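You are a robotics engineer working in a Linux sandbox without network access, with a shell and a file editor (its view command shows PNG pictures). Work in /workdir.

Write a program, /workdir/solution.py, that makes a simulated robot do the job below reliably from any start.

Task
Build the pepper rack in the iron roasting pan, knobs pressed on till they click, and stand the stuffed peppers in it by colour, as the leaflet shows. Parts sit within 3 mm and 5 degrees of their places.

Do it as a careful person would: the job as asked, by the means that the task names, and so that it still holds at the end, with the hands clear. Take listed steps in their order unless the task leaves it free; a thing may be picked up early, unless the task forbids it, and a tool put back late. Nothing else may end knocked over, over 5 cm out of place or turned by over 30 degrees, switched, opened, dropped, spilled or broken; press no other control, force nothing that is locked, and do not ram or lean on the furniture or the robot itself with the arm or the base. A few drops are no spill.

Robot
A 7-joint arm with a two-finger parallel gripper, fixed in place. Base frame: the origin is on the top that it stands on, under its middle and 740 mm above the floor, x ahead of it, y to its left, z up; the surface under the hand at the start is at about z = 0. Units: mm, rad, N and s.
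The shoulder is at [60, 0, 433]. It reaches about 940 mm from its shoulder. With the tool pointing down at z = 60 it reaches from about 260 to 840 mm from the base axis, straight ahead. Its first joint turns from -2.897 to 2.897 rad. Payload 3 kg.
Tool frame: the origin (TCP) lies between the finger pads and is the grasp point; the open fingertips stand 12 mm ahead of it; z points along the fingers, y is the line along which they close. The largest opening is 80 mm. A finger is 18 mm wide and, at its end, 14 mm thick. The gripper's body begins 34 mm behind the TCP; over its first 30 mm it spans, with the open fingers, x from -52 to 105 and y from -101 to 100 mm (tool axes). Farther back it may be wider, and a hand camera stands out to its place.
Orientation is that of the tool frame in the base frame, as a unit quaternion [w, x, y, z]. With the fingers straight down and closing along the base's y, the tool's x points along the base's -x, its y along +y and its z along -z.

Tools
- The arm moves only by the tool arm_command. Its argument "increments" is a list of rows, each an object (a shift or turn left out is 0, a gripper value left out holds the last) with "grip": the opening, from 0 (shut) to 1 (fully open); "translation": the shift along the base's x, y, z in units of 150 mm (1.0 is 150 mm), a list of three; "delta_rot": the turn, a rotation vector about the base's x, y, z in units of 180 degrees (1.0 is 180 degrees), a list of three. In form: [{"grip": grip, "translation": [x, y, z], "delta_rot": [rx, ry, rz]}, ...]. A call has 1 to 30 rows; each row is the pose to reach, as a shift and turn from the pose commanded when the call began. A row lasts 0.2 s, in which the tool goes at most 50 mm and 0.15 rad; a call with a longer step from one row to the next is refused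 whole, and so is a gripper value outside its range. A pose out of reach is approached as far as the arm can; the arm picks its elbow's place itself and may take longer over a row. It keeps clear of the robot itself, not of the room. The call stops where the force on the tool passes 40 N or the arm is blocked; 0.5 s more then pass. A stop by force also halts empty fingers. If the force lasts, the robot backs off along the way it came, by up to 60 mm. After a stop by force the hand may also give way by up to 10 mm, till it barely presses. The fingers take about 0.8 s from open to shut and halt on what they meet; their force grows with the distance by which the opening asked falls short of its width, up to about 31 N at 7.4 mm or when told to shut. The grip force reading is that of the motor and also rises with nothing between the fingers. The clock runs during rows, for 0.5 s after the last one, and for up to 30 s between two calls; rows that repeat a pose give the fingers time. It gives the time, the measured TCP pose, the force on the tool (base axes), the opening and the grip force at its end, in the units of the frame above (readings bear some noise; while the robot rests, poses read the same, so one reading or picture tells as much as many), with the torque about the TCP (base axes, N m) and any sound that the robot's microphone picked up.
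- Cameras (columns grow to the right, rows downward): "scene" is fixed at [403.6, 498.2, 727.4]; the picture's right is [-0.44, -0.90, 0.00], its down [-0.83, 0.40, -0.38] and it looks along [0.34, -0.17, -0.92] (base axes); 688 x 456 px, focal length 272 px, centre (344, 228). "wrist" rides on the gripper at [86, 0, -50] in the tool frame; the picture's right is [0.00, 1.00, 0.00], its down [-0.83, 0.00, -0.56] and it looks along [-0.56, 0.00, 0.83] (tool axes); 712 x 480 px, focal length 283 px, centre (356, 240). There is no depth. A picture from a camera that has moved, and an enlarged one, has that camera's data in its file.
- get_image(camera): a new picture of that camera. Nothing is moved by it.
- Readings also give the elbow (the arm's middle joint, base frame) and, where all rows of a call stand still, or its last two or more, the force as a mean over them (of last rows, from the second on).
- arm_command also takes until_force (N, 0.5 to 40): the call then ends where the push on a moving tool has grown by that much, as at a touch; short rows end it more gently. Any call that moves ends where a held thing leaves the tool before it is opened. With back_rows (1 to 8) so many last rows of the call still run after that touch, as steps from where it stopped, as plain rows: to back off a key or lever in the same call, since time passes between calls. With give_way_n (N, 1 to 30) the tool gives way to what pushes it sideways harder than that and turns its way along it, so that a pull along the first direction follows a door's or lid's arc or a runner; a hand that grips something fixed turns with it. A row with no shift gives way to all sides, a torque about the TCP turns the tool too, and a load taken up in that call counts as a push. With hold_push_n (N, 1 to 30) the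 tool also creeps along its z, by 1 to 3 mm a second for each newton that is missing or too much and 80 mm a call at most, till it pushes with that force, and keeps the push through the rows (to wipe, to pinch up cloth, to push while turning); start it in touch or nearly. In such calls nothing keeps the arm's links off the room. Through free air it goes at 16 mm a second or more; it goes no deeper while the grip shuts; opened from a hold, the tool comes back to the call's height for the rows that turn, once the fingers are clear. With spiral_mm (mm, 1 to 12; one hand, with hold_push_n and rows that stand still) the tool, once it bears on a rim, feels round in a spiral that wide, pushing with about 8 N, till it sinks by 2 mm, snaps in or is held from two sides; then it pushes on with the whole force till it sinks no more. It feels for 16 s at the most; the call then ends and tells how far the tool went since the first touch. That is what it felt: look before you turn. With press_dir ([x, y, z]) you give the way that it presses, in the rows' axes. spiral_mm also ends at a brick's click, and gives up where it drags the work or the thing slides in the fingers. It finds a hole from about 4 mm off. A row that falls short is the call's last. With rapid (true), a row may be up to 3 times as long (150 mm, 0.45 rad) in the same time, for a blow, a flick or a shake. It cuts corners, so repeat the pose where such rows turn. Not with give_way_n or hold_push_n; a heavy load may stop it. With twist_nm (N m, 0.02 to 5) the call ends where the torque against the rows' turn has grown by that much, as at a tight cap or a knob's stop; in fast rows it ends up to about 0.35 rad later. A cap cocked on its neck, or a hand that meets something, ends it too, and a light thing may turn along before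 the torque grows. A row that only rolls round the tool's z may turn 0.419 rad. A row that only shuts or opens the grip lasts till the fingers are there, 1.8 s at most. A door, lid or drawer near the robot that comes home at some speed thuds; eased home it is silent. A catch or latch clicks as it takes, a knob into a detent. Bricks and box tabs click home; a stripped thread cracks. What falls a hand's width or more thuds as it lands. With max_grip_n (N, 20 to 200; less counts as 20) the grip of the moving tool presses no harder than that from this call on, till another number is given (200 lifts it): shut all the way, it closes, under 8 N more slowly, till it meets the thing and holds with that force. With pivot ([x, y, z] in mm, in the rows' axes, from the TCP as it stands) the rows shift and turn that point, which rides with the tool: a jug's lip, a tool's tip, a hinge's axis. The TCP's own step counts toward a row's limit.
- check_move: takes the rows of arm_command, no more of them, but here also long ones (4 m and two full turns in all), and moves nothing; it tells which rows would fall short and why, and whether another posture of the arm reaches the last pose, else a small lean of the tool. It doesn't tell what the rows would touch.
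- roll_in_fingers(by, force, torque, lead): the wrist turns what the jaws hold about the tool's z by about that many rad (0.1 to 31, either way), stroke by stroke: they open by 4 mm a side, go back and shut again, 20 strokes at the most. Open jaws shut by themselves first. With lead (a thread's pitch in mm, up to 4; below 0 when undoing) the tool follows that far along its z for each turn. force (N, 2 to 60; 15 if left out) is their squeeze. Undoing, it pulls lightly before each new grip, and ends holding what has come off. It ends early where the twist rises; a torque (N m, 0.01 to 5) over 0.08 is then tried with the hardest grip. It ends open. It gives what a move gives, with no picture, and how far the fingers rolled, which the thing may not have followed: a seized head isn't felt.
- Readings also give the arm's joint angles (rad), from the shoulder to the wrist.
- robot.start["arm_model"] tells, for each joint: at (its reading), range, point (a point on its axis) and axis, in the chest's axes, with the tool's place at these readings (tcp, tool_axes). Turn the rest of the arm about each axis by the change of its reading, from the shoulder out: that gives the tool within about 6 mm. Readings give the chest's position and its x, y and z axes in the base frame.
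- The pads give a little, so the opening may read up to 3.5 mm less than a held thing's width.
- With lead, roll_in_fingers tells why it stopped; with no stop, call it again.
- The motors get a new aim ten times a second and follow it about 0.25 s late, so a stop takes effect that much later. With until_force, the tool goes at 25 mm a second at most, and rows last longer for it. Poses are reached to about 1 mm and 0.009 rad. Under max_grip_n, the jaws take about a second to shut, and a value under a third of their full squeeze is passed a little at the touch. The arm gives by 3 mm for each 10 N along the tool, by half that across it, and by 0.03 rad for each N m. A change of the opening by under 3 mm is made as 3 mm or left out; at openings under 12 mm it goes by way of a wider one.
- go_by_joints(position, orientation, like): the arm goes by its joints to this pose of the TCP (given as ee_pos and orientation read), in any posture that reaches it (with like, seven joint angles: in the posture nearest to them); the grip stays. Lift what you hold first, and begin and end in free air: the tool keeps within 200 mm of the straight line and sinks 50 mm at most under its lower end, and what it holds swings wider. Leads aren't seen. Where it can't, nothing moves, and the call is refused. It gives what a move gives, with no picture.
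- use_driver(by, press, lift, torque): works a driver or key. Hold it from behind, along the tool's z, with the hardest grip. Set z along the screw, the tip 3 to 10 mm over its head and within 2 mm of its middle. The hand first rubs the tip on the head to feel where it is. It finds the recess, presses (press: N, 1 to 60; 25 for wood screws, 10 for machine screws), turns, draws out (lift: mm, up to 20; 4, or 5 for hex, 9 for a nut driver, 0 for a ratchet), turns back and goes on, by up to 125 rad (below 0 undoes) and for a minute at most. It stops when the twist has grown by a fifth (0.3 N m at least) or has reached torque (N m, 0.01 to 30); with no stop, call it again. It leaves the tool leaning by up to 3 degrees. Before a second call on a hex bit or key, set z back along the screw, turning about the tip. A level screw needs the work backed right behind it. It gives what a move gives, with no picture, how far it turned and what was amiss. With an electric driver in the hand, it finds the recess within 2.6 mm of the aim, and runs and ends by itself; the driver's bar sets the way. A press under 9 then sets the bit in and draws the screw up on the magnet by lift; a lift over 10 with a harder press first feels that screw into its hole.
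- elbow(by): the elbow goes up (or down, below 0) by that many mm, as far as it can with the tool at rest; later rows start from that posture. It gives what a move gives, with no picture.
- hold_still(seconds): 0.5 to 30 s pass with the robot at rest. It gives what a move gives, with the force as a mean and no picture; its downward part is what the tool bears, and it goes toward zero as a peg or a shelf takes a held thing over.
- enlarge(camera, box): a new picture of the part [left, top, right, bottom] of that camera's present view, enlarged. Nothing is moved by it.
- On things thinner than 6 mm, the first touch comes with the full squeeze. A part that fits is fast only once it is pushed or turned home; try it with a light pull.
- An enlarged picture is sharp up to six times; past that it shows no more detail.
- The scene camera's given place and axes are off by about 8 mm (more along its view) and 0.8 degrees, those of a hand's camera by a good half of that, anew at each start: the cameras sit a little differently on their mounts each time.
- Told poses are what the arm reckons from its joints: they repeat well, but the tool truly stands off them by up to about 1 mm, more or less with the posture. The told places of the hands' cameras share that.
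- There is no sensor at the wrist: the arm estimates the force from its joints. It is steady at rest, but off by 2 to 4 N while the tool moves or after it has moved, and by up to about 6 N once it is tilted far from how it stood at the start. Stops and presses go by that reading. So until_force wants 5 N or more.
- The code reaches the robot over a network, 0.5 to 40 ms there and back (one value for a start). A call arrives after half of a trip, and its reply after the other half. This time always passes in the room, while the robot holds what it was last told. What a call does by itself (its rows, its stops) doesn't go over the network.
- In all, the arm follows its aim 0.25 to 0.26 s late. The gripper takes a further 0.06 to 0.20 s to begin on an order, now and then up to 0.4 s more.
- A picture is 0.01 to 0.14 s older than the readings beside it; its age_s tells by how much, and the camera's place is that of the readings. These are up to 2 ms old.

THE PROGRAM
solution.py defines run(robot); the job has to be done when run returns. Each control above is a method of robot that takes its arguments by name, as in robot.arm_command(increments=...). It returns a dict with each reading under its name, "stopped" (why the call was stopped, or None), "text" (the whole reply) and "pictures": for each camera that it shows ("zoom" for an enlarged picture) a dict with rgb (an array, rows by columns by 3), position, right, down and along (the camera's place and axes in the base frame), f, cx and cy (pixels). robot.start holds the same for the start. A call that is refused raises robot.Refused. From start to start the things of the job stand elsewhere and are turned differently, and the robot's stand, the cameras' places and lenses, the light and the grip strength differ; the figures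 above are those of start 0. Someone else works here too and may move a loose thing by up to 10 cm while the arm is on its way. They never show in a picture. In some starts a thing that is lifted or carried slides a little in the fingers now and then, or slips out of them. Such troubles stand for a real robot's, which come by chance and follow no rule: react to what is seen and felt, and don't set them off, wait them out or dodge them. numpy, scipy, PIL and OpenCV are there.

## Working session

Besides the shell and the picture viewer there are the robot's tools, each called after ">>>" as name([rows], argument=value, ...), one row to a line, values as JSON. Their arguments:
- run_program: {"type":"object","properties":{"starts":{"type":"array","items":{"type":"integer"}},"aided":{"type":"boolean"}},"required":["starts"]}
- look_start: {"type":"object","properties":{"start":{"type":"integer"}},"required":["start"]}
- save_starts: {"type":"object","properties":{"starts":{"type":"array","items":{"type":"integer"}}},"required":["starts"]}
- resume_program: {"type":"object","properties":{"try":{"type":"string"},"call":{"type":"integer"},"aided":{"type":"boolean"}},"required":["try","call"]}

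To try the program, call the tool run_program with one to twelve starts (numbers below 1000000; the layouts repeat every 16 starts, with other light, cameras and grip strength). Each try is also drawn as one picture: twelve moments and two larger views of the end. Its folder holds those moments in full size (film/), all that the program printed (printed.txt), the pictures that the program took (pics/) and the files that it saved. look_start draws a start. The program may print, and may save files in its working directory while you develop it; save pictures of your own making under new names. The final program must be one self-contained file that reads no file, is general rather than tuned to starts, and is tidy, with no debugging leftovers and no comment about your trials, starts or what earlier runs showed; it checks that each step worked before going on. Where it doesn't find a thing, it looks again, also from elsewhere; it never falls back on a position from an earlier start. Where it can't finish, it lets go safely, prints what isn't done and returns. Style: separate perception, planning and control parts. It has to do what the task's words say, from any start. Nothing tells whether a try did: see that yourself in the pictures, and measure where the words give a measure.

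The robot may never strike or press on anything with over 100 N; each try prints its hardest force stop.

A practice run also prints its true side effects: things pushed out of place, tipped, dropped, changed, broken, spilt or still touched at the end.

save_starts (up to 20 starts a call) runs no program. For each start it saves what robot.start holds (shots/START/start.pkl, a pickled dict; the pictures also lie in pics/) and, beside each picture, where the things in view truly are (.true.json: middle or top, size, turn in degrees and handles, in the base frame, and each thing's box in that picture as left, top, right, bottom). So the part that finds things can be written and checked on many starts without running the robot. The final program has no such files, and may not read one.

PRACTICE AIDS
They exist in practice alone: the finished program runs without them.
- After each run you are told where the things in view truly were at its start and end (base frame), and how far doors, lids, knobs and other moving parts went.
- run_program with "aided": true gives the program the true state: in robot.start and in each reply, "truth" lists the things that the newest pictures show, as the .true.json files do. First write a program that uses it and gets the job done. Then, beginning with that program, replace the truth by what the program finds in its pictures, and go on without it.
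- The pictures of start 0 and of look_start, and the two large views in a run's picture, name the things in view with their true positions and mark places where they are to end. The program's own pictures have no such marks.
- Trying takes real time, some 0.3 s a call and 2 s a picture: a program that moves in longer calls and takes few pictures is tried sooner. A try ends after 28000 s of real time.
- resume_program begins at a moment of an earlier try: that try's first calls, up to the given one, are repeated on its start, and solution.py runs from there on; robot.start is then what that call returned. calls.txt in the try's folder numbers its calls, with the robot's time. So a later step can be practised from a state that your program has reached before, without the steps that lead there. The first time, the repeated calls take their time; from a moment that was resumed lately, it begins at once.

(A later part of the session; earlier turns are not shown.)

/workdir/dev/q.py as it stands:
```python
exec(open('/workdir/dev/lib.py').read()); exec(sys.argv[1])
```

>>> run_program(starts=[1,11,8,2,12], aided=true)

```text
start 1: the program ran to its end; ended at 514 s after 453 calls; force stops 0; side effects: none; picture: runs/018_start1/film.png
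truly, at the start (base frame, mm): iron roasting pan middle [278.0, -95.0, 10.0], turned -137.0 degrees; rack leg middle [114.0, -220.0, 38.0], turned -135.0 degrees; rack leg middle [64.0, -269.0, 38.0], turned -135.0 degrees; holed plate middle [146.0, -400.0, 29.0], turned -135.0 degrees; stuffed pepper middle [516.0, 190.0, 40.0], turned -135.0 degrees; stuffed pepper middle [516.0, 111.0, 40.0], turned -135.0 degrees; stuffed pepper middle [436.0, 32.0, 40.0], turned -135.0 degrees; stuffed pepper middle [515.0, 32.0, 40.0], turned -135.0 degrees; stuffed pepper middle [476.0, 151.0, 40.0], turned -135.0 degrees; stuffed pepper middle [397.0, 71.0, 40.0], turned -135.0 degrees; stuffed pepper middle [595.0, 111.0, 40.0], turned -135.0 degrees; stuffed pepper middle [476.0, 71.0, 40.0], turned -135.0 degrees; stuffed pepper middle [436.0, 111.0, 40.0], turned -135.0 degrees; stuffed pepper middle [555.0, 150.0, 40.0], turned -135.0 degrees; stuffed pepper middle [476.0, -8.0, 40.0], turned -135.0 degrees; wooden knob middle [28.0, -337.0, 24.0], turned 25.0 degrees
truly, at the end (base frame, mm): iron roasting pan middle [278.0, -95.0, 10.0], turned -137.0 degrees; rack leg middle [195.0, -173.0, 35.0], turned -137.0 degrees; holed plate middle [278.0, -95.0, 52.0], turned -137.0 degrees; stuffed pepper middle [364.0, -77.0, 40.0], turned 148.0 degrees; stuffed pepper middle [194.0, -115.0, 40.0], turned 163.0 degrees; stuffed pepper middle [254.0, -180.0, 40.0], turned 178.0 degrees; stuffed pepper middle [303.0, -12.0, 40.0], turned 178.0 degrees; stuffed pepper middle [327.0, -111.0, 40.0], turned 178.0 degrees; stuffed pepper middle [290.0, -145.0, 40.0], turned -168.0 degrees; stuffed pepper middle [230.0, -81.0, 40.0], turned 163.0 degrees; stuffed pepper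 middle [267.0, -46.0, 40.0], turned 178.0 degrees; stuffed pepper middle [316.0, -61.0, 40.0], turned -137.0 degrees; stuffed pepper middle [242.0, -130.0, 40.0], turned -167.0 degrees; stuffed pepper middle [279.0, -94.0, 40.0], turned -137.0 degrees; wooden knob middle [362.0, -17.0, 64.0], turned 114.0 degrees; wooden knob middle [195.0, -173.0, 64.0], turned -148.0 degrees
cpu 56 calls 454 [452] The rack is built and the peppers stand in it.

start 11: the program ran to its end; ended at 519 s after 464 calls; force stops 0; side effects: none; picture: runs/018_start11/film.png
truly, at the start (base frame, mm): iron roasting pan middle [304.0, 201.0, 10.0], turned -166.0 degrees; rack leg middle [236.0, -25.0, 38.0], turned -90.0 degrees; rack leg middle [236.0, -95.0, 38.0], turned -90.0 degrees; holed plate middle [386.0, -130.0, 29.0], turned -90.0 degrees; stuffed pepper middle [230.0, 549.0, 40.0], turned -90.0 degrees; stuffed pepper middle [286.0, 493.0, 40.0], turned -90.0 degrees; stuffed pepper middle [286.0, 381.0, 40.0], turned -90.0 degrees; stuffed pepper middle [342.0, 437.0, 40.0], turned -90.0 degrees; stuffed pepper middle [230.0, 493.0, 40.0], turned -90.0 degrees; stuffed pepper middle [230.0, 381.0, 40.0], turned -90.0 degrees; stuffed pepper middle [342.0, 549.0, 40.0], turned -90.0 degrees; stuffed pepper middle [286.0, 437.0, 40.0], turned -90.0 degrees; stuffed pepper middle [230.0, 437.0, 40.0], turned -90.0 degrees; stuffed pepper middle [286.0, 549.0, 40.0], turned -90.0 degrees; stuffed pepper middle [342.0, 381.0, 40.0], turned -90.0 degrees; wooden knob middle [236.0, -165.0, 24.0], turned 90.0 degrees
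truly, at the end (base frame, mm): iron roasting pan middle [304.0, 201.0, 10.0], turned -166.0 degrees; holed plate middle [304.0, 201.0, 52.0], turned 14.0 degrees; stuffed pepper middle [242.0, 142.0, 40.0], turned -121.0 degrees; stuffed pepper middle [387.0, 176.0, 40.0], turned -39.0 degrees; stuffed pepper middle [366.0, 262.0, 40.0], turned -46.0 degrees; stuffed pepper middle [220.0, 228.0, 40.0], turned -77.0 degrees; stuffed pepper middle [269.0, 239.0, 40.0], turned -47.0 degrees; stuffed pepper middle [317.0, 250.0, 40.0], turned -31.0 degrees; stuffed pepper middle [290.0, 154.0, 40.0], turned -46.0 degrees; stuffed pepper middle [339.0, 165.0, 40.0], turned -32.0 degrees; stuffed pepper middle [353.0, 213.0, 40.0], turned -107.0 degrees; stuffed pepper middle [305.0, 202.0, 40.0], turned -91.0 degrees; stuffed pepper middle [256.0, 191.0, 40.0], turned -99.0 degrees; wooden knob middle [414.0, 228.0, 64.0], turned 164.0 degrees; wooden knob middle [193.0, 175.0, 64.0], turned -46.0 degrees; rack leaflet middle [591.0, 182.0, 133.0], turned -92.0 degrees
cpu 56 calls 465 [463] The rack is built and the peppers stand in it.

start 8: the program ran to its end; ended at 729 s after 633 calls; force stops 0; side effects: none; picture: runs/018_start8/film.png
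truly, at the start (base frame, mm): iron roasting pan middle [555.0, 148.0, 10.0], turned -136.0 degrees; rack leg middle [357.0, 29.0, 38.0], turned -137.0 degrees; rack leg middle [306.0, -19.0, 38.0], turned -137.0 degrees; holed plate middle [383.0, -152.0, 29.0], turned -137.0 degrees; stuffed pepper middle [763.0, 438.0, 40.0], turned -135.0 degrees; stuffed pepper middle [763.0, 359.0, 40.0], turned -135.0 degrees; stuffed pepper middle [684.0, 279.0, 40.0], turned -135.0 degrees; stuffed pepper middle [763.0, 279.0, 40.0], turned -135.0 degrees; stuffed pepper middle [723.0, 398.0, 40.0], turned -135.0 degrees; stuffed pepper middle [644.0, 319.0, 40.0], turned -135.0 degrees; stuffed pepper middle [842.0, 359.0, 40.0], turned -135.0 degrees; stuffed pepper middle [723.0, 319.0, 40.0], turned -135.0 degrees; stuffed pepper middle [684.0, 359.0, 40.0], turned -135.0 degrees; stuffed pepper middle [803.0, 398.0, 40.0], turned -135.0 degrees; stuffed pepper middle [723.0, 240.0, 40.0], turned -135.0 degrees; wooden knob middle [255.0, -67.0, 24.0], turned 43.0 degrees
truly, at the end (base frame, mm): iron roasting pan middle [555.0, 148.0, 10.0], turned -136.0 degrees; holed plate middle [554.0, 149.0, 52.0], turned -136.0 degrees; stuffed pepper middle [640.0, 169.0, 40.0], turned 14.0 degrees; stuffed pepper middle [577.0, 234.0, 40.0], turned 74.0 degrees; stuffed pepper middle [469.0, 129.0, 40.0], turned -42.0 degrees; stuffed pepper middle [530.0, 66.0, 40.0], turned -16.0 degrees; stuffed pepper middle [506.0, 163.0, 40.0], turned 178.0 degrees; stuffed pepper middle [603.0, 134.0, 40.0], turned 179.0 degrees; stuffed pepper middle [566.0, 99.0, 40.0], turned 119.0 degrees; stuffed pepper middle [542.0, 198.0, 40.0], turned 179.0 degrees; stuffed pepper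 middle [590.0, 184.0, 40.0], turned -121.0 degrees; stuffed pepper middle [519.0, 114.0, 40.0], turned 59.0 degrees; stuffed pepper middle [555.0, 150.0, 40.0], turned -121.0 degrees; wooden knob middle [473.0, 69.0, 64.0], turned 57.0 degrees; wooden knob middle [637.0, 227.0, 64.0], turned -174.0 degrees; rack leaflet middle [805.0, 21.0, 133.0], turned -129.0 degrees
cpu 79 calls 634 [112] Setback: the knob is not where it was.|[146] Setback: a move ended early: out of reach, approached as far as |[384] Setback: the green pepper did not go home.|[393] Setback: the green pepper did not go home.|[632] The rack is built and the peppers stand in it.

start 2: the program ran to its end; ended at 1211 s after 666 calls; force stops 0; side effects: roast plate is still touched; picture: runs/018_start2/film.png
truly, at the start (base frame, mm): iron roasting pan middle [396.0, 0.0, 10.0], turned -141.0 degrees; rack leg middle [217.0, -113.0, 38.0], turned -138.0 degrees; rack leg middle [165.0, -160.0, 38.0], turned -138.0 degrees; holed plate middle [239.0, -295.0, 29.0], turned -138.0 degrees; stuffed pepper middle [622.0, 296.0, 40.0], turned -135.0 degrees; stuffed pepper middle [622.0, 217.0, 40.0], turned -135.0 degrees; stuffed pepper middle [542.0, 138.0, 40.0], turned -135.0 degrees; stuffed pepper middle [622.0, 138.0, 40.0], turned -135.0 degrees; stuffed pepper middle [582.0, 257.0, 40.0], turned -135.0 degrees; stuffed pepper middle [503.0, 177.0, 40.0], turned -135.0 degrees; stuffed pepper middle [701.0, 217.0, 40.0], turned -135.0 degrees; stuffed pepper middle [582.0, 177.0, 40.0], turned -135.0 degrees; stuffed pepper middle [542.0, 217.0, 40.0], turned -135.0 degrees; stuffed pepper middle [661.0, 257.0, 40.0], turned -135.0 degrees; stuffed pepper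 middle [582.0, 98.0, 40.0], turned -135.0 degrees; wooden knob middle [105.0, -225.0, 24.0], turned -76.0 degrees
truly, at the end (base frame, mm): iron roasting pan middle [396.0, 0.0, 10.0], turned -141.0 degrees; rack leg middle [485.0, 71.0, 35.0], turned -141.0 degrees; rack leg middle [312.0, -78.0, 43.0], turned -142.0 degrees; holed plate middle [251.0, -274.0, 279.0], turned -144.0 degrees; stuffed pepper middle [622.0, 296.0, 40.0], turned -135.0 degrees; stuffed pepper middle [622.0, 217.0, 40.0], turned -135.0 degrees; stuffed pepper middle [542.0, 138.0, 40.0], turned -135.0 degrees; stuffed pepper middle [622.0, 138.0, 40.0], turned -135.0 degrees; stuffed pepper middle [582.0, 257.0, 40.0], turned -135.0 degrees; stuffed pepper middle [503.0, 177.0, 40.0], turned -135.0 degrees; stuffed pepper middle [701.0, 217.0, 40.0], turned -135.0 degrees; stuffed pepper middle [582.0, 177.0, 40.0], turned -135.0 degrees; stuffed pepper middle [542.0, 217.0, 40.0], turned -135.0 degrees; stuffed pepper middle [661.0, 257.0, 40.0], turned -135.0 degrees; stuffed pepper middle [582.0, 98.0, 40.0], turned -135.0 degrees; wooden knob middle [105.0, -225.0, 24.0], turned -76.0 degrees
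cpu 970 calls 667 ate.|[491] Setback: there is no other plate.|[538] Setback: there is no other plate.|[568] Setback: there is no other plate.|[599] Setback: there is no other plate.|[630] Setback: there is no other plate.|[664] Setback: there is no other plate.|[664] Giving up: too many attempts brought no progress.

start 12: the program ran to its end; ended at 501 s after 444 calls; force stops 0; side effects: none; picture: runs/018_start12/film.png
truly, at the start (base frame, mm): iron roasting pan middle [336.0, -136.0, 10.0], turned -132.0 degrees; rack leg middle [114.0, -220.0, 38.0], turned -135.0 degrees; rack leg middle [64.0, -269.0, 38.0], turned -135.0 degrees; holed plate middle [146.0, -400.0, 29.0], turned -135.0 degrees; stuffed pepper middle [516.0, 190.0, 40.0], turned -135.0 degrees; stuffed pepper middle [516.0, 111.0, 40.0], turned -135.0 degrees; stuffed pepper middle [436.0, 32.0, 40.0], turned -135.0 degrees; stuffed pepper middle [515.0, 32.0, 40.0], turned -135.0 degrees; stuffed pepper middle [476.0, 151.0, 40.0], turned -135.0 degrees; stuffed pepper middle [397.0, 71.0, 40.0], turned -135.0 degrees; stuffed pepper middle [595.0, 111.0, 40.0], turned -135.0 degrees; stuffed pepper middle [476.0, 71.0, 40.0], turned -135.0 degrees; stuffed pepper middle [436.0, 111.0, 40.0], turned -135.0 degrees; stuffed pepper middle [555.0, 151.0, 40.0], turned -135.0 degrees; stuffed pepper middle [476.0, -8.0, 40.0], turned -135.0 degrees; wooden knob middle [44.0, -323.0, 24.0], turned 47.0 degrees
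truly, at the end (base frame, mm): iron roasting pan middle [336.0, -136.0, 10.0], turned -132.0 degrees; rack leg middle [261.0, -221.0, 35.0], turned -132.0 degrees; holed plate middle [336.0, -136.0, 52.0], turned -132.0 degrees; stuffed pepper middle [354.0, -51.0, 40.0], turned 168.0 degrees; stuffed pepper middle [320.0, -221.0, 40.0], turned 169.0 degrees; stuffed pepper middle [418.0, -108.0, 40.0], turned -177.0 degrees; stuffed pepper middle [252.0, -163.0, 40.0], turned -177.0 degrees; stuffed pepper middle [385.0, -146.0, 40.0], turned -177.0 degrees; stuffed pepper middle [287.0, -126.0, 40.0], turned -177.0 degrees; stuffed pepper middle [320.0, -88.0, 40.0], turned 168.0 degrees; stuffed pepper middle [352.0, -183.0, 40.0], turned -177.0 degrees; stuffed pepper middle [369.0, -98.0, 40.0], turned -132.0 degrees; stuffed pepper middle [336.0, -135.0, 40.0], turned -132.0 degrees; stuffed pepper middle [303.0, -174.0, 40.0], turned -177.0 degrees; wooden knob middle [261.0, -221.0, 64.0], turned 110.0 degrees; wooden knob middle [412.0, -51.0, 64.0], turned 107.0 degrees
cpu 57 calls 445 [443] The rack is built and the peppers stand in it.
```

```bash
cd /workdir; awk -F'[][]' '$2>=105 && $2<=260' runs/018_start8/out.txt | grep -v "see pan" | cut -c1-210 | head -50; python dev/q.py "truth_moves('018_start8','knob',12); calls('018_start8',143,148)" | cut -c1-250
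```

```text
[107]  see plate sup 0.96 clear 0.68 doubt 0.09 [0.2, 0.1] 0.3
[111] TAKE knob 4.8 [32.0, -36.0, 0.0] [-52.0, -36.0] [0.0, 0.0, 25.0]  131.7
[112]  see knob sup 1.00 clear 0.00 doubt 0.11 [0.4, -0.0] 0.0
[112] Setback: the knob is not where it was.
[128] find knob 1 of 2 ['[165, -111, 8]'] | [(0.99, 0.78, 165, -111)]
[137]  refit knob sup 0.88 clear 0.73 doubt 0.17 ev 115 [164, -109, 25] az-79 tilt13 3
[137]  see knob sup 0.98 clear 0.81 doubt 0.12 [0.2, -0.1] 0.0
[146] Setback: a move ended early: out of reach, approached as far as the arm can.
[155] TAKE knob 3.2 [26.0, -45.0, 9.0] [0.0, -36.0] [2.9, 0.0, 28.0] phi-36 slantFalse to [364, -191, 24] az0 tilt0 183.9
[168]  hand knob sup 0.98 doubt 0.31 [-1.2, 0.6, 1.8] [-6.9, -13.7, -0.5]
[171]  hand knob sup 1.00 doubt 0.16 [0.4, 0.3, -1.4] [-2.3, 4.6, 0.5]
[174]  hand knob sup 1.00 doubt 0.16 [0.0, 0.0, 0.0] [-0.1, -0.1, 0.3]
[178]  seated [0.4, -0.3, 0.4] [] False
[185] TAKE knob 0.0 [0.0, -0.0, 0.0] [-7.0, -0.0] [0.0, 0.0, 25.0]  212.7
[186]  see knob sup 0.99 clear 0.74 doubt 0.06 [0.7, -0.7] 0.0
[196]  hand knob sup 1.00 doubt 0.21 [0.4, -0.3, 0.4] [-0.0, 3.3, -0.0]
[200]  hand knob sup 1.00 doubt 0.20 [0.1, 0.0, -0.1] [-0.1, -0.0, 0.0]
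[205]  seated [2.1, 0.8, 0.5] ['snap'] True
[209]  see knob sup 0.87 clear 0.56 doubt 0.14 [0.6, -0.3] 0.0
[213] TAKE knob 2.3 [19.0, -24.0, 0.0] [5.0, -24.0] [0.0, 0.0, 25.0]  241.2
[214]  see knob sup 0.89 clear 0.84 doubt 0.05 [-0.2, -0.1] 0.0
[224]  hand knob sup 0.96 doubt 0.42 [-0.9, -0.2, 1.7] [0.5, -1.5, -0.0]
[229]  seated [-0.1, 0.6, 1.8] ['snap'] True
[233]  see knob sup 0.92 clear 0.83 doubt 0.12 [0.2, 0.6] 0.0
[237] TAKE yellow pepper 0.5 [-30.0, -0.0, 0.0] [-5.0, -0.0] [0.0, 0.0, 62.0]  265.8
[238]  see yellow pepper sup 1.00 clear 0.83 doubt 0.05 [0.3, 0.3] 0.0
[248]  hand yellow pepper sup 0.71 doubt 0.20 [-0.1, -0.1, -0.6] [-0.5, 0.4, -0.0]
[253]  seated [0.2, -0.4, -0.3] [] True
[257]  see yellow pepper sup 1.00 clear 0.74 doubt 0.14 [-0.9, -0.0] 0.0
  220 wooden knob [255. -67.  48.  43.   0.]
  221 wooden knob [254. -67.  94.  43.   0.]
  223 wooden knob [474.  69. 134.  57.   0.]
  226 wooden knob [474.  69.  90.  57.   2.]
  229 wooden knob [473.  70.  64.  57.   1.]
  633 wooden knob [ 637.  227.   64. -174.    0.]
143 check_mo 26  None None None None    would fall short: row 25, 26 (row 25: the arm would meet the robot's body; short by 5.0 mm and 0.0 rad; no clear posture
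144 check_mo 24  None None None None    every row is in reach
145 arm_comm 12  168.0 [256.2, -277.4, 130.4] [0.9, -0.6, 2.2] 39.7    
146 arm_comm 12  170.8 [169.2, -114.7, 107.0] [1.2, -0.3, 2.4] 39.7   ['out of reach, approached as far as the arm can'] 
147 arm_comm 2  171.7 [169.8, -114.5, 149.6] [1.7, 0.1, 2.2] 39.7    
```

```bash
cd /workdir; awk -F'[][]' '$2>=30 && $2<=290' runs/018_start2/out.txt | grep -v "see pan" | cut -c1-190 | head -60
```

```text
[31]  see plate sup 0.99 clear 0.97 doubt 0.27 [0.3, -0.5] -0.0
[31] find leg 2 of 2 ['[216, -113, 8]', '[164, -159, 8]'] | [(0.91, 0.81, 164, -159), (1.0, 0.83, 216, -113), (0.6, 0.6, 151, -144), (0.63, 0.6, 204, -99), (0.62, 0.56, 179, -176)]
[31] find knob 1 of 2 ['[104, -225, 8]'] | [(0.99, 0.77, 104, -225), (0.47, 0.79, 48, -307)]
[34] find knob 0 of 1 [] | [(0.66, 0.55, 113, -232)]
[38] find knob 0 of 1 [] | [(0.52, 0.73, 48, -307), (0.66, 0.49, 112, -233)]
[42] find knob 0 of 1 [] | [(0.54, 0.72, 49, -309), (0.42, 0.0, 111, -230)]
[46] find pepper 11 of 11 ['g[503, 177, 5]', 'r[542, 138, 5]', 'r[622, 138, 5]', 'g[582, 177, 5]', 'g[582, 256, 5]', 'y[542, 217, 5]', 'r[621, 216, 5]', 'y[582, 98, 5]', 'r[622, 296, 5]', 'y
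[49] find pepper 11 of 11 ['r[621, 216, 5]', 'g[582, 177, 5]', 'r[622, 296, 5]', 'g[700, 216, 5]', 'g[502, 177, 5]', 'y[661, 256, 5]', 'r[621, 137, 5]', 'y[581, 98, 5]', 'r[542, 137, 5]', 'g
[66] find knob 0 of 2 [] | [(0.44, 0.83, 44, -303)]
[66] fallen knob 140 5 0.82/0.87[39, -306, 15] az-138 tilt88 0.68/0.00[102, -224, -7] az6 tilt118 0.82/0.87[39, -306, 15] az-138 tilt88
[75]  refit knob sup 0.97 clear 0.84 doubt 0.27 ev 194 [39, -306, 13] az-138 tilt85 3
[75]  see plate sup 1.00 clear 0.90 doubt 0.07 [0.5, -0.2] -0.1
[75]  see leg sup 0.99 clear 0.89 doubt 0.11 [0.3, -0.3] -0.1
[75]  see leg sup 0.84 clear 0.85 doubt 0.13 [0.2, -0.2] 0.2
[75]  see knob sup 1.00 clear 0.87 doubt 0.11 [0.8, -0.4] 0.0
[79] TAKE leg 6.3 [2.0, -30.0, -0.0] [-46.0, -30.0] [0.0, 0.0, 56.0]  113.5
[80]  see leg sup 0.85 clear 0.87 doubt 0.08 [0.0, -0.3] 0.4
[89]  hand leg sup 0.88 doubt 0.21 [0.0, -0.2, 0.4] [0.0, 0.0, 0.1]
[94]  seated [-0.0, 0.0, 0.3] [] True
[98]  see leg sup 0.98 clear 0.87 doubt 0.10 [0.0, 0.2] 0.1
[103] TAKE leg 2.8 [9.0, -42.0, 0.0] [-35.0, -42.0] [0.0, 0.0, 43.0]  138.1
[104]  see leg sup 0.73 clear 0.74 doubt 0.07 [0.3, -0.8] 0.1
[114]  hand leg sup 0.64 doubt 0.32 [-1.1, -0.3, -5.5] [-0.0, 0.0, 1.9]
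[118]  hand leg sup 0.64 doubt 0.22 [-1.6, 0.3, -5.6] [0.0, 0.0, 0.0]
[122]  hand leg sup 0.59 doubt 0.23 [-0.0, 0.0, 0.1] [-0.0, 0.0, -0.0]
[126] Setback: the leg did not go home.
[129]  hand leg sup 0.68 doubt 0.20 [-0.1, -0.1, 0.5] [-0.0, -0.0, 0.5]
[133]  seated [2.2, -3.7, 4.0] [] True
[137]  see leg sup 0.82 clear 0.65 doubt 0.10 [-0.7, 0.7] 0.2
[141] TAKE plate 1.4 [11.0, -0.0, 0.0] [-52.0, -0.0] [0.0, 0.0, 3.0]  173.9
[142]  see plate sup 0.94 clear 0.87 doubt 0.11 [-0.2, -0.0] 0.1
[152]  hand plate sup 0.83 doubt 0.08 [-0.6, -1.2, 1.0] [0.4, 0.1, -0.0]
[158] Setback: the plate did not go home.
[161]  hand plate sup 0.39 doubt 0.13 [1.5, 1.4, 0.1] [-0.3, -0.4, -0.0]
[167] Setback: the plate slipped out of the fingers.
[173] find pan 0 of 1 [] | [(0.54, 0.33, 395, 0), (0.51, 0.55, 299, -72), (0.45, 0.46, 296, -49), (0.42, 0.35, 290, -4)]
[176] find pan 0 of 1 [] | [(0.52, 0.54, 449, 118), (0.56, 0.53, 419, 120), (0.45, 0.42, 422, -106), (0.51, 0.49, 313, -91)]
[188] find plate 0 of 2 [] | []
[188] fallen plate 140 0 0.31/0.30[305, -73, 2] az-1 tilt40 0.34/0.03[317, -72, 32] az117 tilt36 0.37/0.33[321, -66, 21] az89 tilt40
[204] find plate 0 of 2 [] | [(0.26, 0.28, 110, -196)]
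[204] fallen plate 520 0 0.49/0.10[122, 111, 0] az-174 tilt51 0.20/0.41[84, 112, 7] az0 tilt0 0.33/0.41[90, 99, 29] az2 tilt14
[204] A plate was not found.
[204] Setback: there is no other plate.
[210] find pan 0 of 1 [] | [(0.54, 0.37, 395, 0), (0.52, 0.54, 299, -72), (0.48, 0.45, 296, -51), (0.19, 0.31, 294, 3)]
[213] find pan 0 of 1 [] | [(0.28, 0.54, 448, 118), (0.5, 0.49, 419, 117), (0.45, 0.39, 442, -109), (0.35, 0.43, 401, 4)]
[225] find plate 0 of 2 [] | []
[225] fallen plate 140 0 0.29/0.40[487, 87, 18] az0 tilt0 0.38/0.31[493, 102, 7] az80 tilt8 0.31/0.04[467, 98, 61] az60 tilt41
[241] find plate 0 of 2 [] | []
[241] fallen plate 520 0 0.48/0.03[377, 21, 23] az75 tilt27 0.57/0.14[111, 88, -19] az-179 tilt47 0.30/0.39[84, 87, 18] az2 tilt14
[241] A plate was not found.
[241] Setback: there is no other plate.
[247] find pan 0 of 1 [] | [(0.53, 0.34, 395, 0), (0.56, 0.51, 299, -71), (0.47, 0.46, 296, -47), (0.34, 0.44, 528, -16)]
[250] find pan 0 of 1 [] | [(0.36, 0.55, 451, 117), (0.51, 0.49, 421, 114), (0.41, 0.42, 399, 3), (0.53, 0.45, 307, -91)]
[262] find plate 0 of 2 [] | []
[262] fallen plate 140 0 0.33/0.22[319, -75, 19] az75 tilt28 0.46/0.13[319, -73, 6] az89 tilt41 0.31/0.18[317, -94, 0] az1 tilt25
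[278] find plate 0 of 2 [] | [(0.24, -0.05, 559, 142), (0.25, 0.34, 592, 154)]
[278] fallen plate 520 2 0.52/0.13[109, 116, -16] az-178 tilt44 0.41/0.49[96, 118, 40] az2 tilt14 0.60/0.08[114, 108, -21] az-179 tilt54
```

```bash
cd /workdir; python dev/q.py "
slides('018_start2'); truth_moves('018_start2','leg',22); calls('018_start2',123,134);calls('018_start2',155,170)
pics('018_start2',[104,114,122,129,137,152,161,173,176],3)" | cut -c1-170
```

```text
  018_start2 rack leg calls 109 110 111 133 first [ 6.7 -0.2 -4.9  0.7 35.   0. ] last [ 1.7  0.2 -6.5  0.8  9.   0. ]
  018_start2 holed plate calls 147 156 157 665 first [-0.3  0.5  2.7 -0.8  7.  -0.2] last [ 14.1  -1.   14.3   0.6  26.  -28.8]
  84 rack leg [ 217. -113.   62. -138.    0.]
  85 rack leg [ 217. -113.  107. -138.    0.]
  87 rack leg [ 485.   71.  105. -141.    0.]
  91 rack leg [ 485.   72.   63. -142.    0.]
  94 rack leg [ 486.   72.   35. -141.    0.]
  110 rack leg [ 165. -160.   61. -138.    1.]
  111 rack leg [ 170. -166.  103. -137.   35.]
  113 rack leg [ 311.  -76.  100. -141.   35.]
  117 rack leg [ 312.  -77.  105. -143.   35.]
  121 rack leg [ 313.  -78.  111. -143.   35.]
  124 rack leg [ 313.  -78.   69. -143.   35.]
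  125 rack leg [ 313.  -78.   59. -143.   30.]
  126 rack leg [ 312.  -78.  110. -143.   30.]
  131 rack leg [ 312.  -78.   68. -143.   30.]
  133 rack leg [ 312.  -78.   43. -141.    9.]
  167 rack leg [ 484.   70.   35. -141.    4.]
123 enlarge
124 arm_comm 3  152.0 [308.3, -73.2, 86.9] [-3.0, 0.7, 0.8] 7.8    
125 arm_comm 13 {'until_force': 10.0} 153.7 [308.7, -73.2, 77.1] [-1.3, 1.3, 0.9] 7.8  stopped in row 6: the force on the tool changed by as much as was asked; the comman
126 arm_comm 3  154.8 [308.2, -73.6, 128.9] [-2.4, 0.2, -0.1] 7.8    
127 check_mo 1  None None None None    every row is in reach
128 arm_comm 1  155.6 [308.3, -73.7, 128.9] [-2.4, 0.1, -0.2] 7.8    
129 enlarge
130 enlarge
131 arm_comm 3  157.0 [308.4, -73.1, 86.1] [-3.2, -0.1, 0.5] 7.8    
132 arm_comm 13 {'until_force': 10.0} 158.6 [308.5, -73.1, 76.0] [-2.8, 0.0, 1.1] 7.8  stopped in row 6: the force on the tool changed by as much as was asked; the comman
133 arm_comm 3 {'hold_push_n': 10.0, 'spiral_mm': 5.0, 'press_dir': [0, 0, -1]} 168.4 [310.7, -76.8, 62.3] [-2.7, 0.5, 3.6] 7.8  stopped in row 3: it sank and bears again
155 arm_comm 2  187.7 [396.0, -0.7, 74.2] [-0.8, 0.5, -1.3] 68.6    
156 arm_comm 2  188.6 [396.8, 0.4, 74.4] [-1.2, 0.2, -1.5] 68.6    
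157 arm_comm 13 {'until_force': 10.0} 190.6 [396.4, 0.3, 58.6] [-0.3, 0.9, -0.7] 68.4  stopped in row 8: the force on the tool changed by as much as was asked; the comman
158 arm_comm 3  191.7 [395.7, 0.5, 111.9] [-0.6, 0.4, -2.2] 68.4    
159 check_mo 2  None None None None    every row is in reach
160 arm_comm 2  192.8 [395.8, 0.5, 111.8] [-0.7, 0.5, -2.2] 68.4    
161 get_image
162 get_image
163 arm_comm 3  194.1 [395.6, 0.5, 75.2] [-0.7, 0.5, -0.9] 68.4    
164 arm_comm 2  195.0 [395.5, 0.4, 74.4] [-0.5, 0.6, -1.1] 68.4    
165 arm_comm 2  195.9 [396.4, 0.1, 73.8] [-0.2, 0.8, -1.7] 68.4    
166 arm_comm 13 {'until_force': 10.0} 198.0 [396.2, -0.1, 57.7] [-1.5, 0.2, -0.2] 68.4  stopped in row 8: the force on the tool changed by as much as was asked; the comma
167 arm_comm 3 {'hold_push_n': 10.0, 'spiral_mm': 5.0, 'press_dir': [0, 0, -1]} 201.4 [399.1, 4.8, 53.0] [0.9, 1.8, 1.4] 54.3  stopped in row 3: it sank and bears again, 
168 arm_comm 1 {'max_grip_n': 200.0} 202.1 [399.5, 4.5, 52.9] [1.8, 2.2, 2.8] 54.1    
169 arm_comm 4  203.4 [398.4, 4.1, 148.8] [0.0, 1.3, -1.5] 52.0    
```

View /workdir/m0.png

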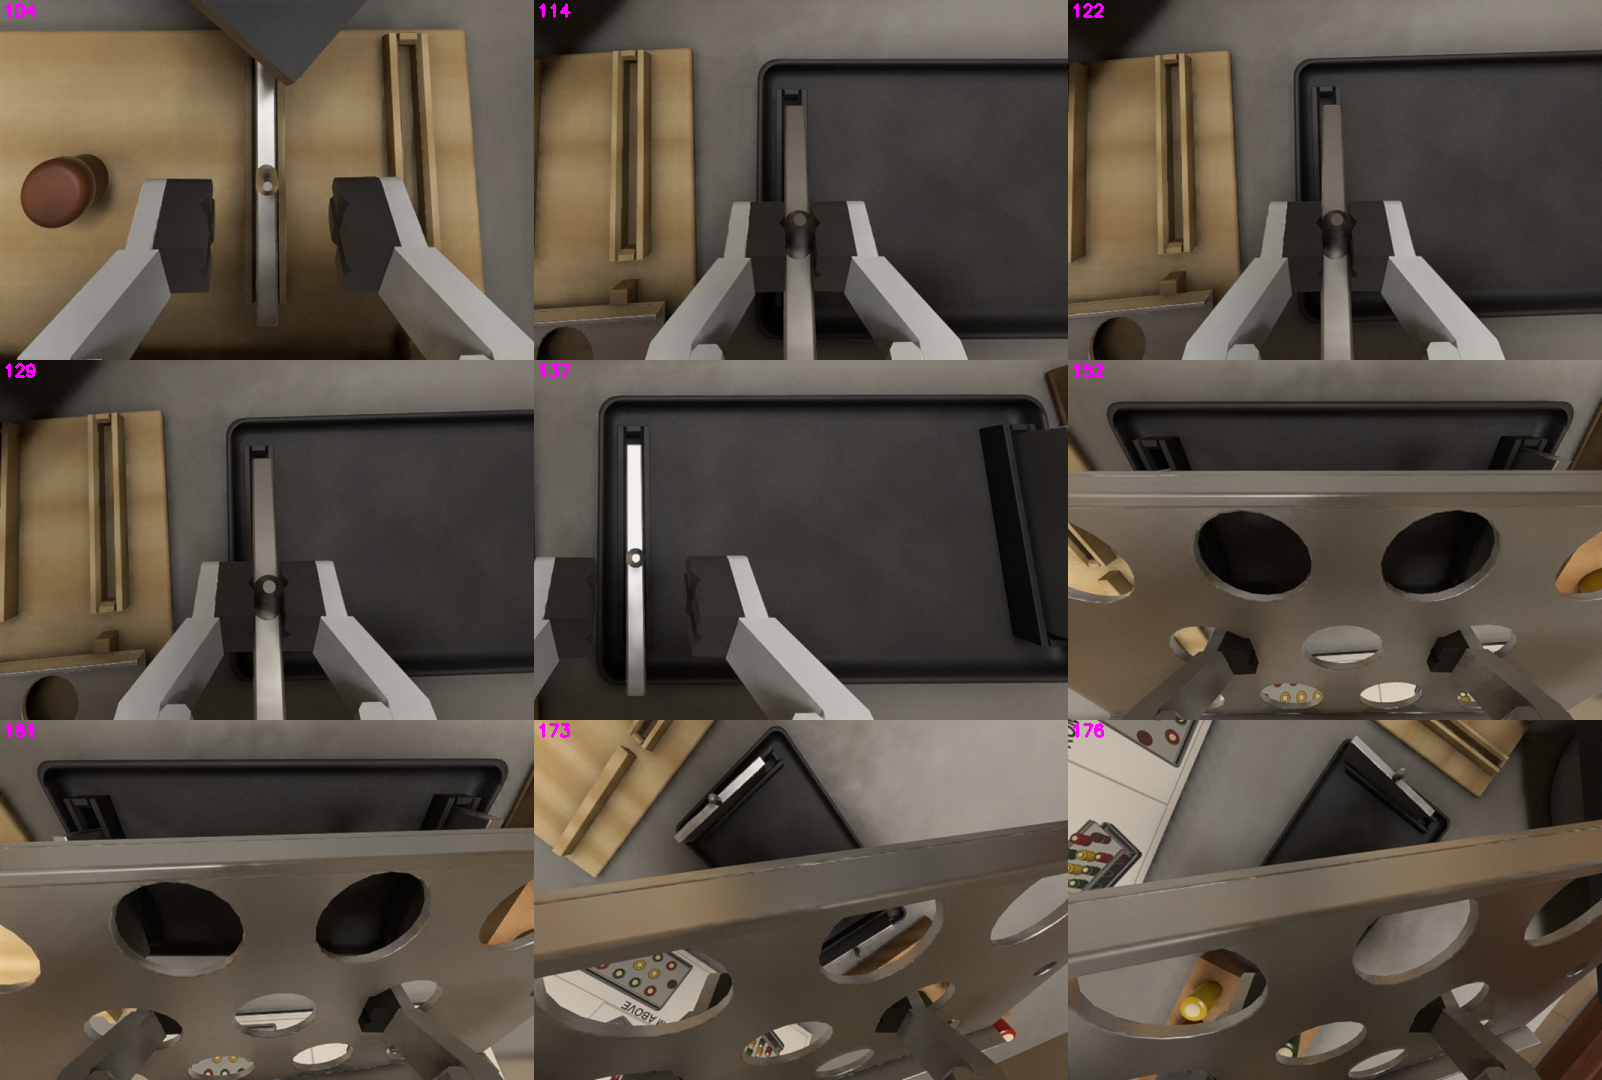

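```bash
cd /workdir; awk -F'[][]' '$2>=365 && $2<=440' runs/018_start8/out.txt | cut -c1-150 | head -24; python dev/q.py "
calls('018_start8',382,385); print([ (i,truth_at('018_start8',i,'pepper')[:0]) for i in []])
for n,a in carries('018_start8'):
    if 360<a[0,0]<400: print(a.round(1)[::2])
print({tuple(np.round(L(r)[0][2]['chest position'])) for r in RUNS})
exec(open('dev/t9.py').read().split(chr(10)+'def one')[0])
for r in RUNS:
    w=world_of(r); o=[]
    for p in w.loose+[Thing(s.kind,s.pose) for st in w.steps for s in st]:
        P=np.concatenate([b.surface(5) for b in p.blocks()]); P[:,2]=80; d=STAND[0].distance(P).min()
        if d<12: o.append(f'{p.kind.name}{\"\" if p in w.loose else \"@seat\"} {d:.0f}')
    print(r,o)
" | cut -c1-170
```

```text
[365]  see pan sup 0.87 clear 0.76 doubt 0.12 [0.9, -0.6] -0.2
[368]  hand green pepper sup 0.71 doubt 0.20 [-1.6, -1.1, -4.1] [1.2, -2.8, 0.0]
[369]  see pan sup 0.86 clear 0.00 doubt 0.05 [-0.7, 0.3] 0.1
[372]  hand green pepper sup 0.64 doubt 0.22 [-2.0, 1.7, 3.7] [-1.8, -0.9, 0.0]
[373]  see pan sup 1.00 clear 0.00 doubt 0.12 [-0.1, 0.1] 0.0
[376]  hand green pepper sup 0.55 doubt 0.30 [3.6, -0.3, 0.5] [0.6, 3.6, 0.0]
[377]  see pan sup 0.78 clear 0.00 doubt 0.10 [0.0, 0.0] 0.0
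[380]  hand green pepper sup 0.64 doubt 0.22 [-1.1, -0.1, 2.1] [-0.0, -0.4, -0.0]
[381]  see pan sup 1.00 clear 0.00 doubt 0.05 [0.3, 0.3] -0.0
[384] Setback: the green pepper did not go home.
[387]  hand green pepper sup 0.61 doubt 0.20 [-0.6, 0.1, 1.2] [-0.1, -0.3, 0.0]
[388]  see pan sup 0.96 clear 0.00 doubt 0.05 [-0.7, 0.3] -0.2
[393] Setback: the green pepper did not go home.
[396]  hand green pepper sup 0.63 doubt 0.17 [-5.7, 0.8, 11.1] [-0.7, -3.5, -0.0]
[400]  hand green pepper sup 0.64 doubt 0.16 [-0.7, 0.3, 1.1] [-0.4, -0.6, 0.0]
[404]  seated [0.3, -0.3, 2.9] [] False
[412] TAKE green pepper 2.1 [-31.0, -0.0, 0.0] [-66.0, -0.0] [0.0, 0.0, 62.0]  485.6
[413]  see green pepper sup 1.00 clear 0.86 doubt 0.05 [0.1, 0.4] 0.0
[423]  hand green pepper sup 0.68 doubt 0.23 [0.5, -0.8, -0.5] [0.5, 0.2, 0.0]
[424]  see pan sup 0.48 clear 0.78 doubt 0.14 [1.3, -1.8] 0.0
[427]  see pan sup 0.67 clear 0.00 doubt 0.17 [0.4, -0.3] -0.1
[433]  seated [-0.2, 0.3, -0.3] [] True
[437]  see pan sup 0.50 clear 0.79 doubt 0.12 [0.9, -1.4] 0.1
[437]  see green pepper sup 1.00 clear 0.75 doubt 0.09 [-0.5, 0.6] 0.0
382 arm_comm 3  437.1 [600.6, 138.4, 134.9] [1.5, -0.5, 1.2] 26.0    
383 arm_comm 21 {'until_force': 6.0} 441.8 [600.9, 137.2, 73.3] [3.0, -2.9, 3.5] 26.0    
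384 arm_comm 4  443.1 [600.3, 138.4, 167.5] [1.0, -0.1, -0.1] 26.4    
[]
{(np.float64(0.0), np.float64(-0.0), np.float64(433.0))}
014_start0 []
016_start1 ['leg@seat 10', 'plate@seat -1']
016_start2 ['leg -6']
014_start3 ['leg 9']
014_start5 []
016_start22 []
015_start7 []
016_start24 ['knob -2']
009_start9 []
014_start10 []
016_start11 []
016_start12 []
009_start13 []
015_start14 ['plate@seat 9']
014_start15 ['leg 8', 'leg 7']
```

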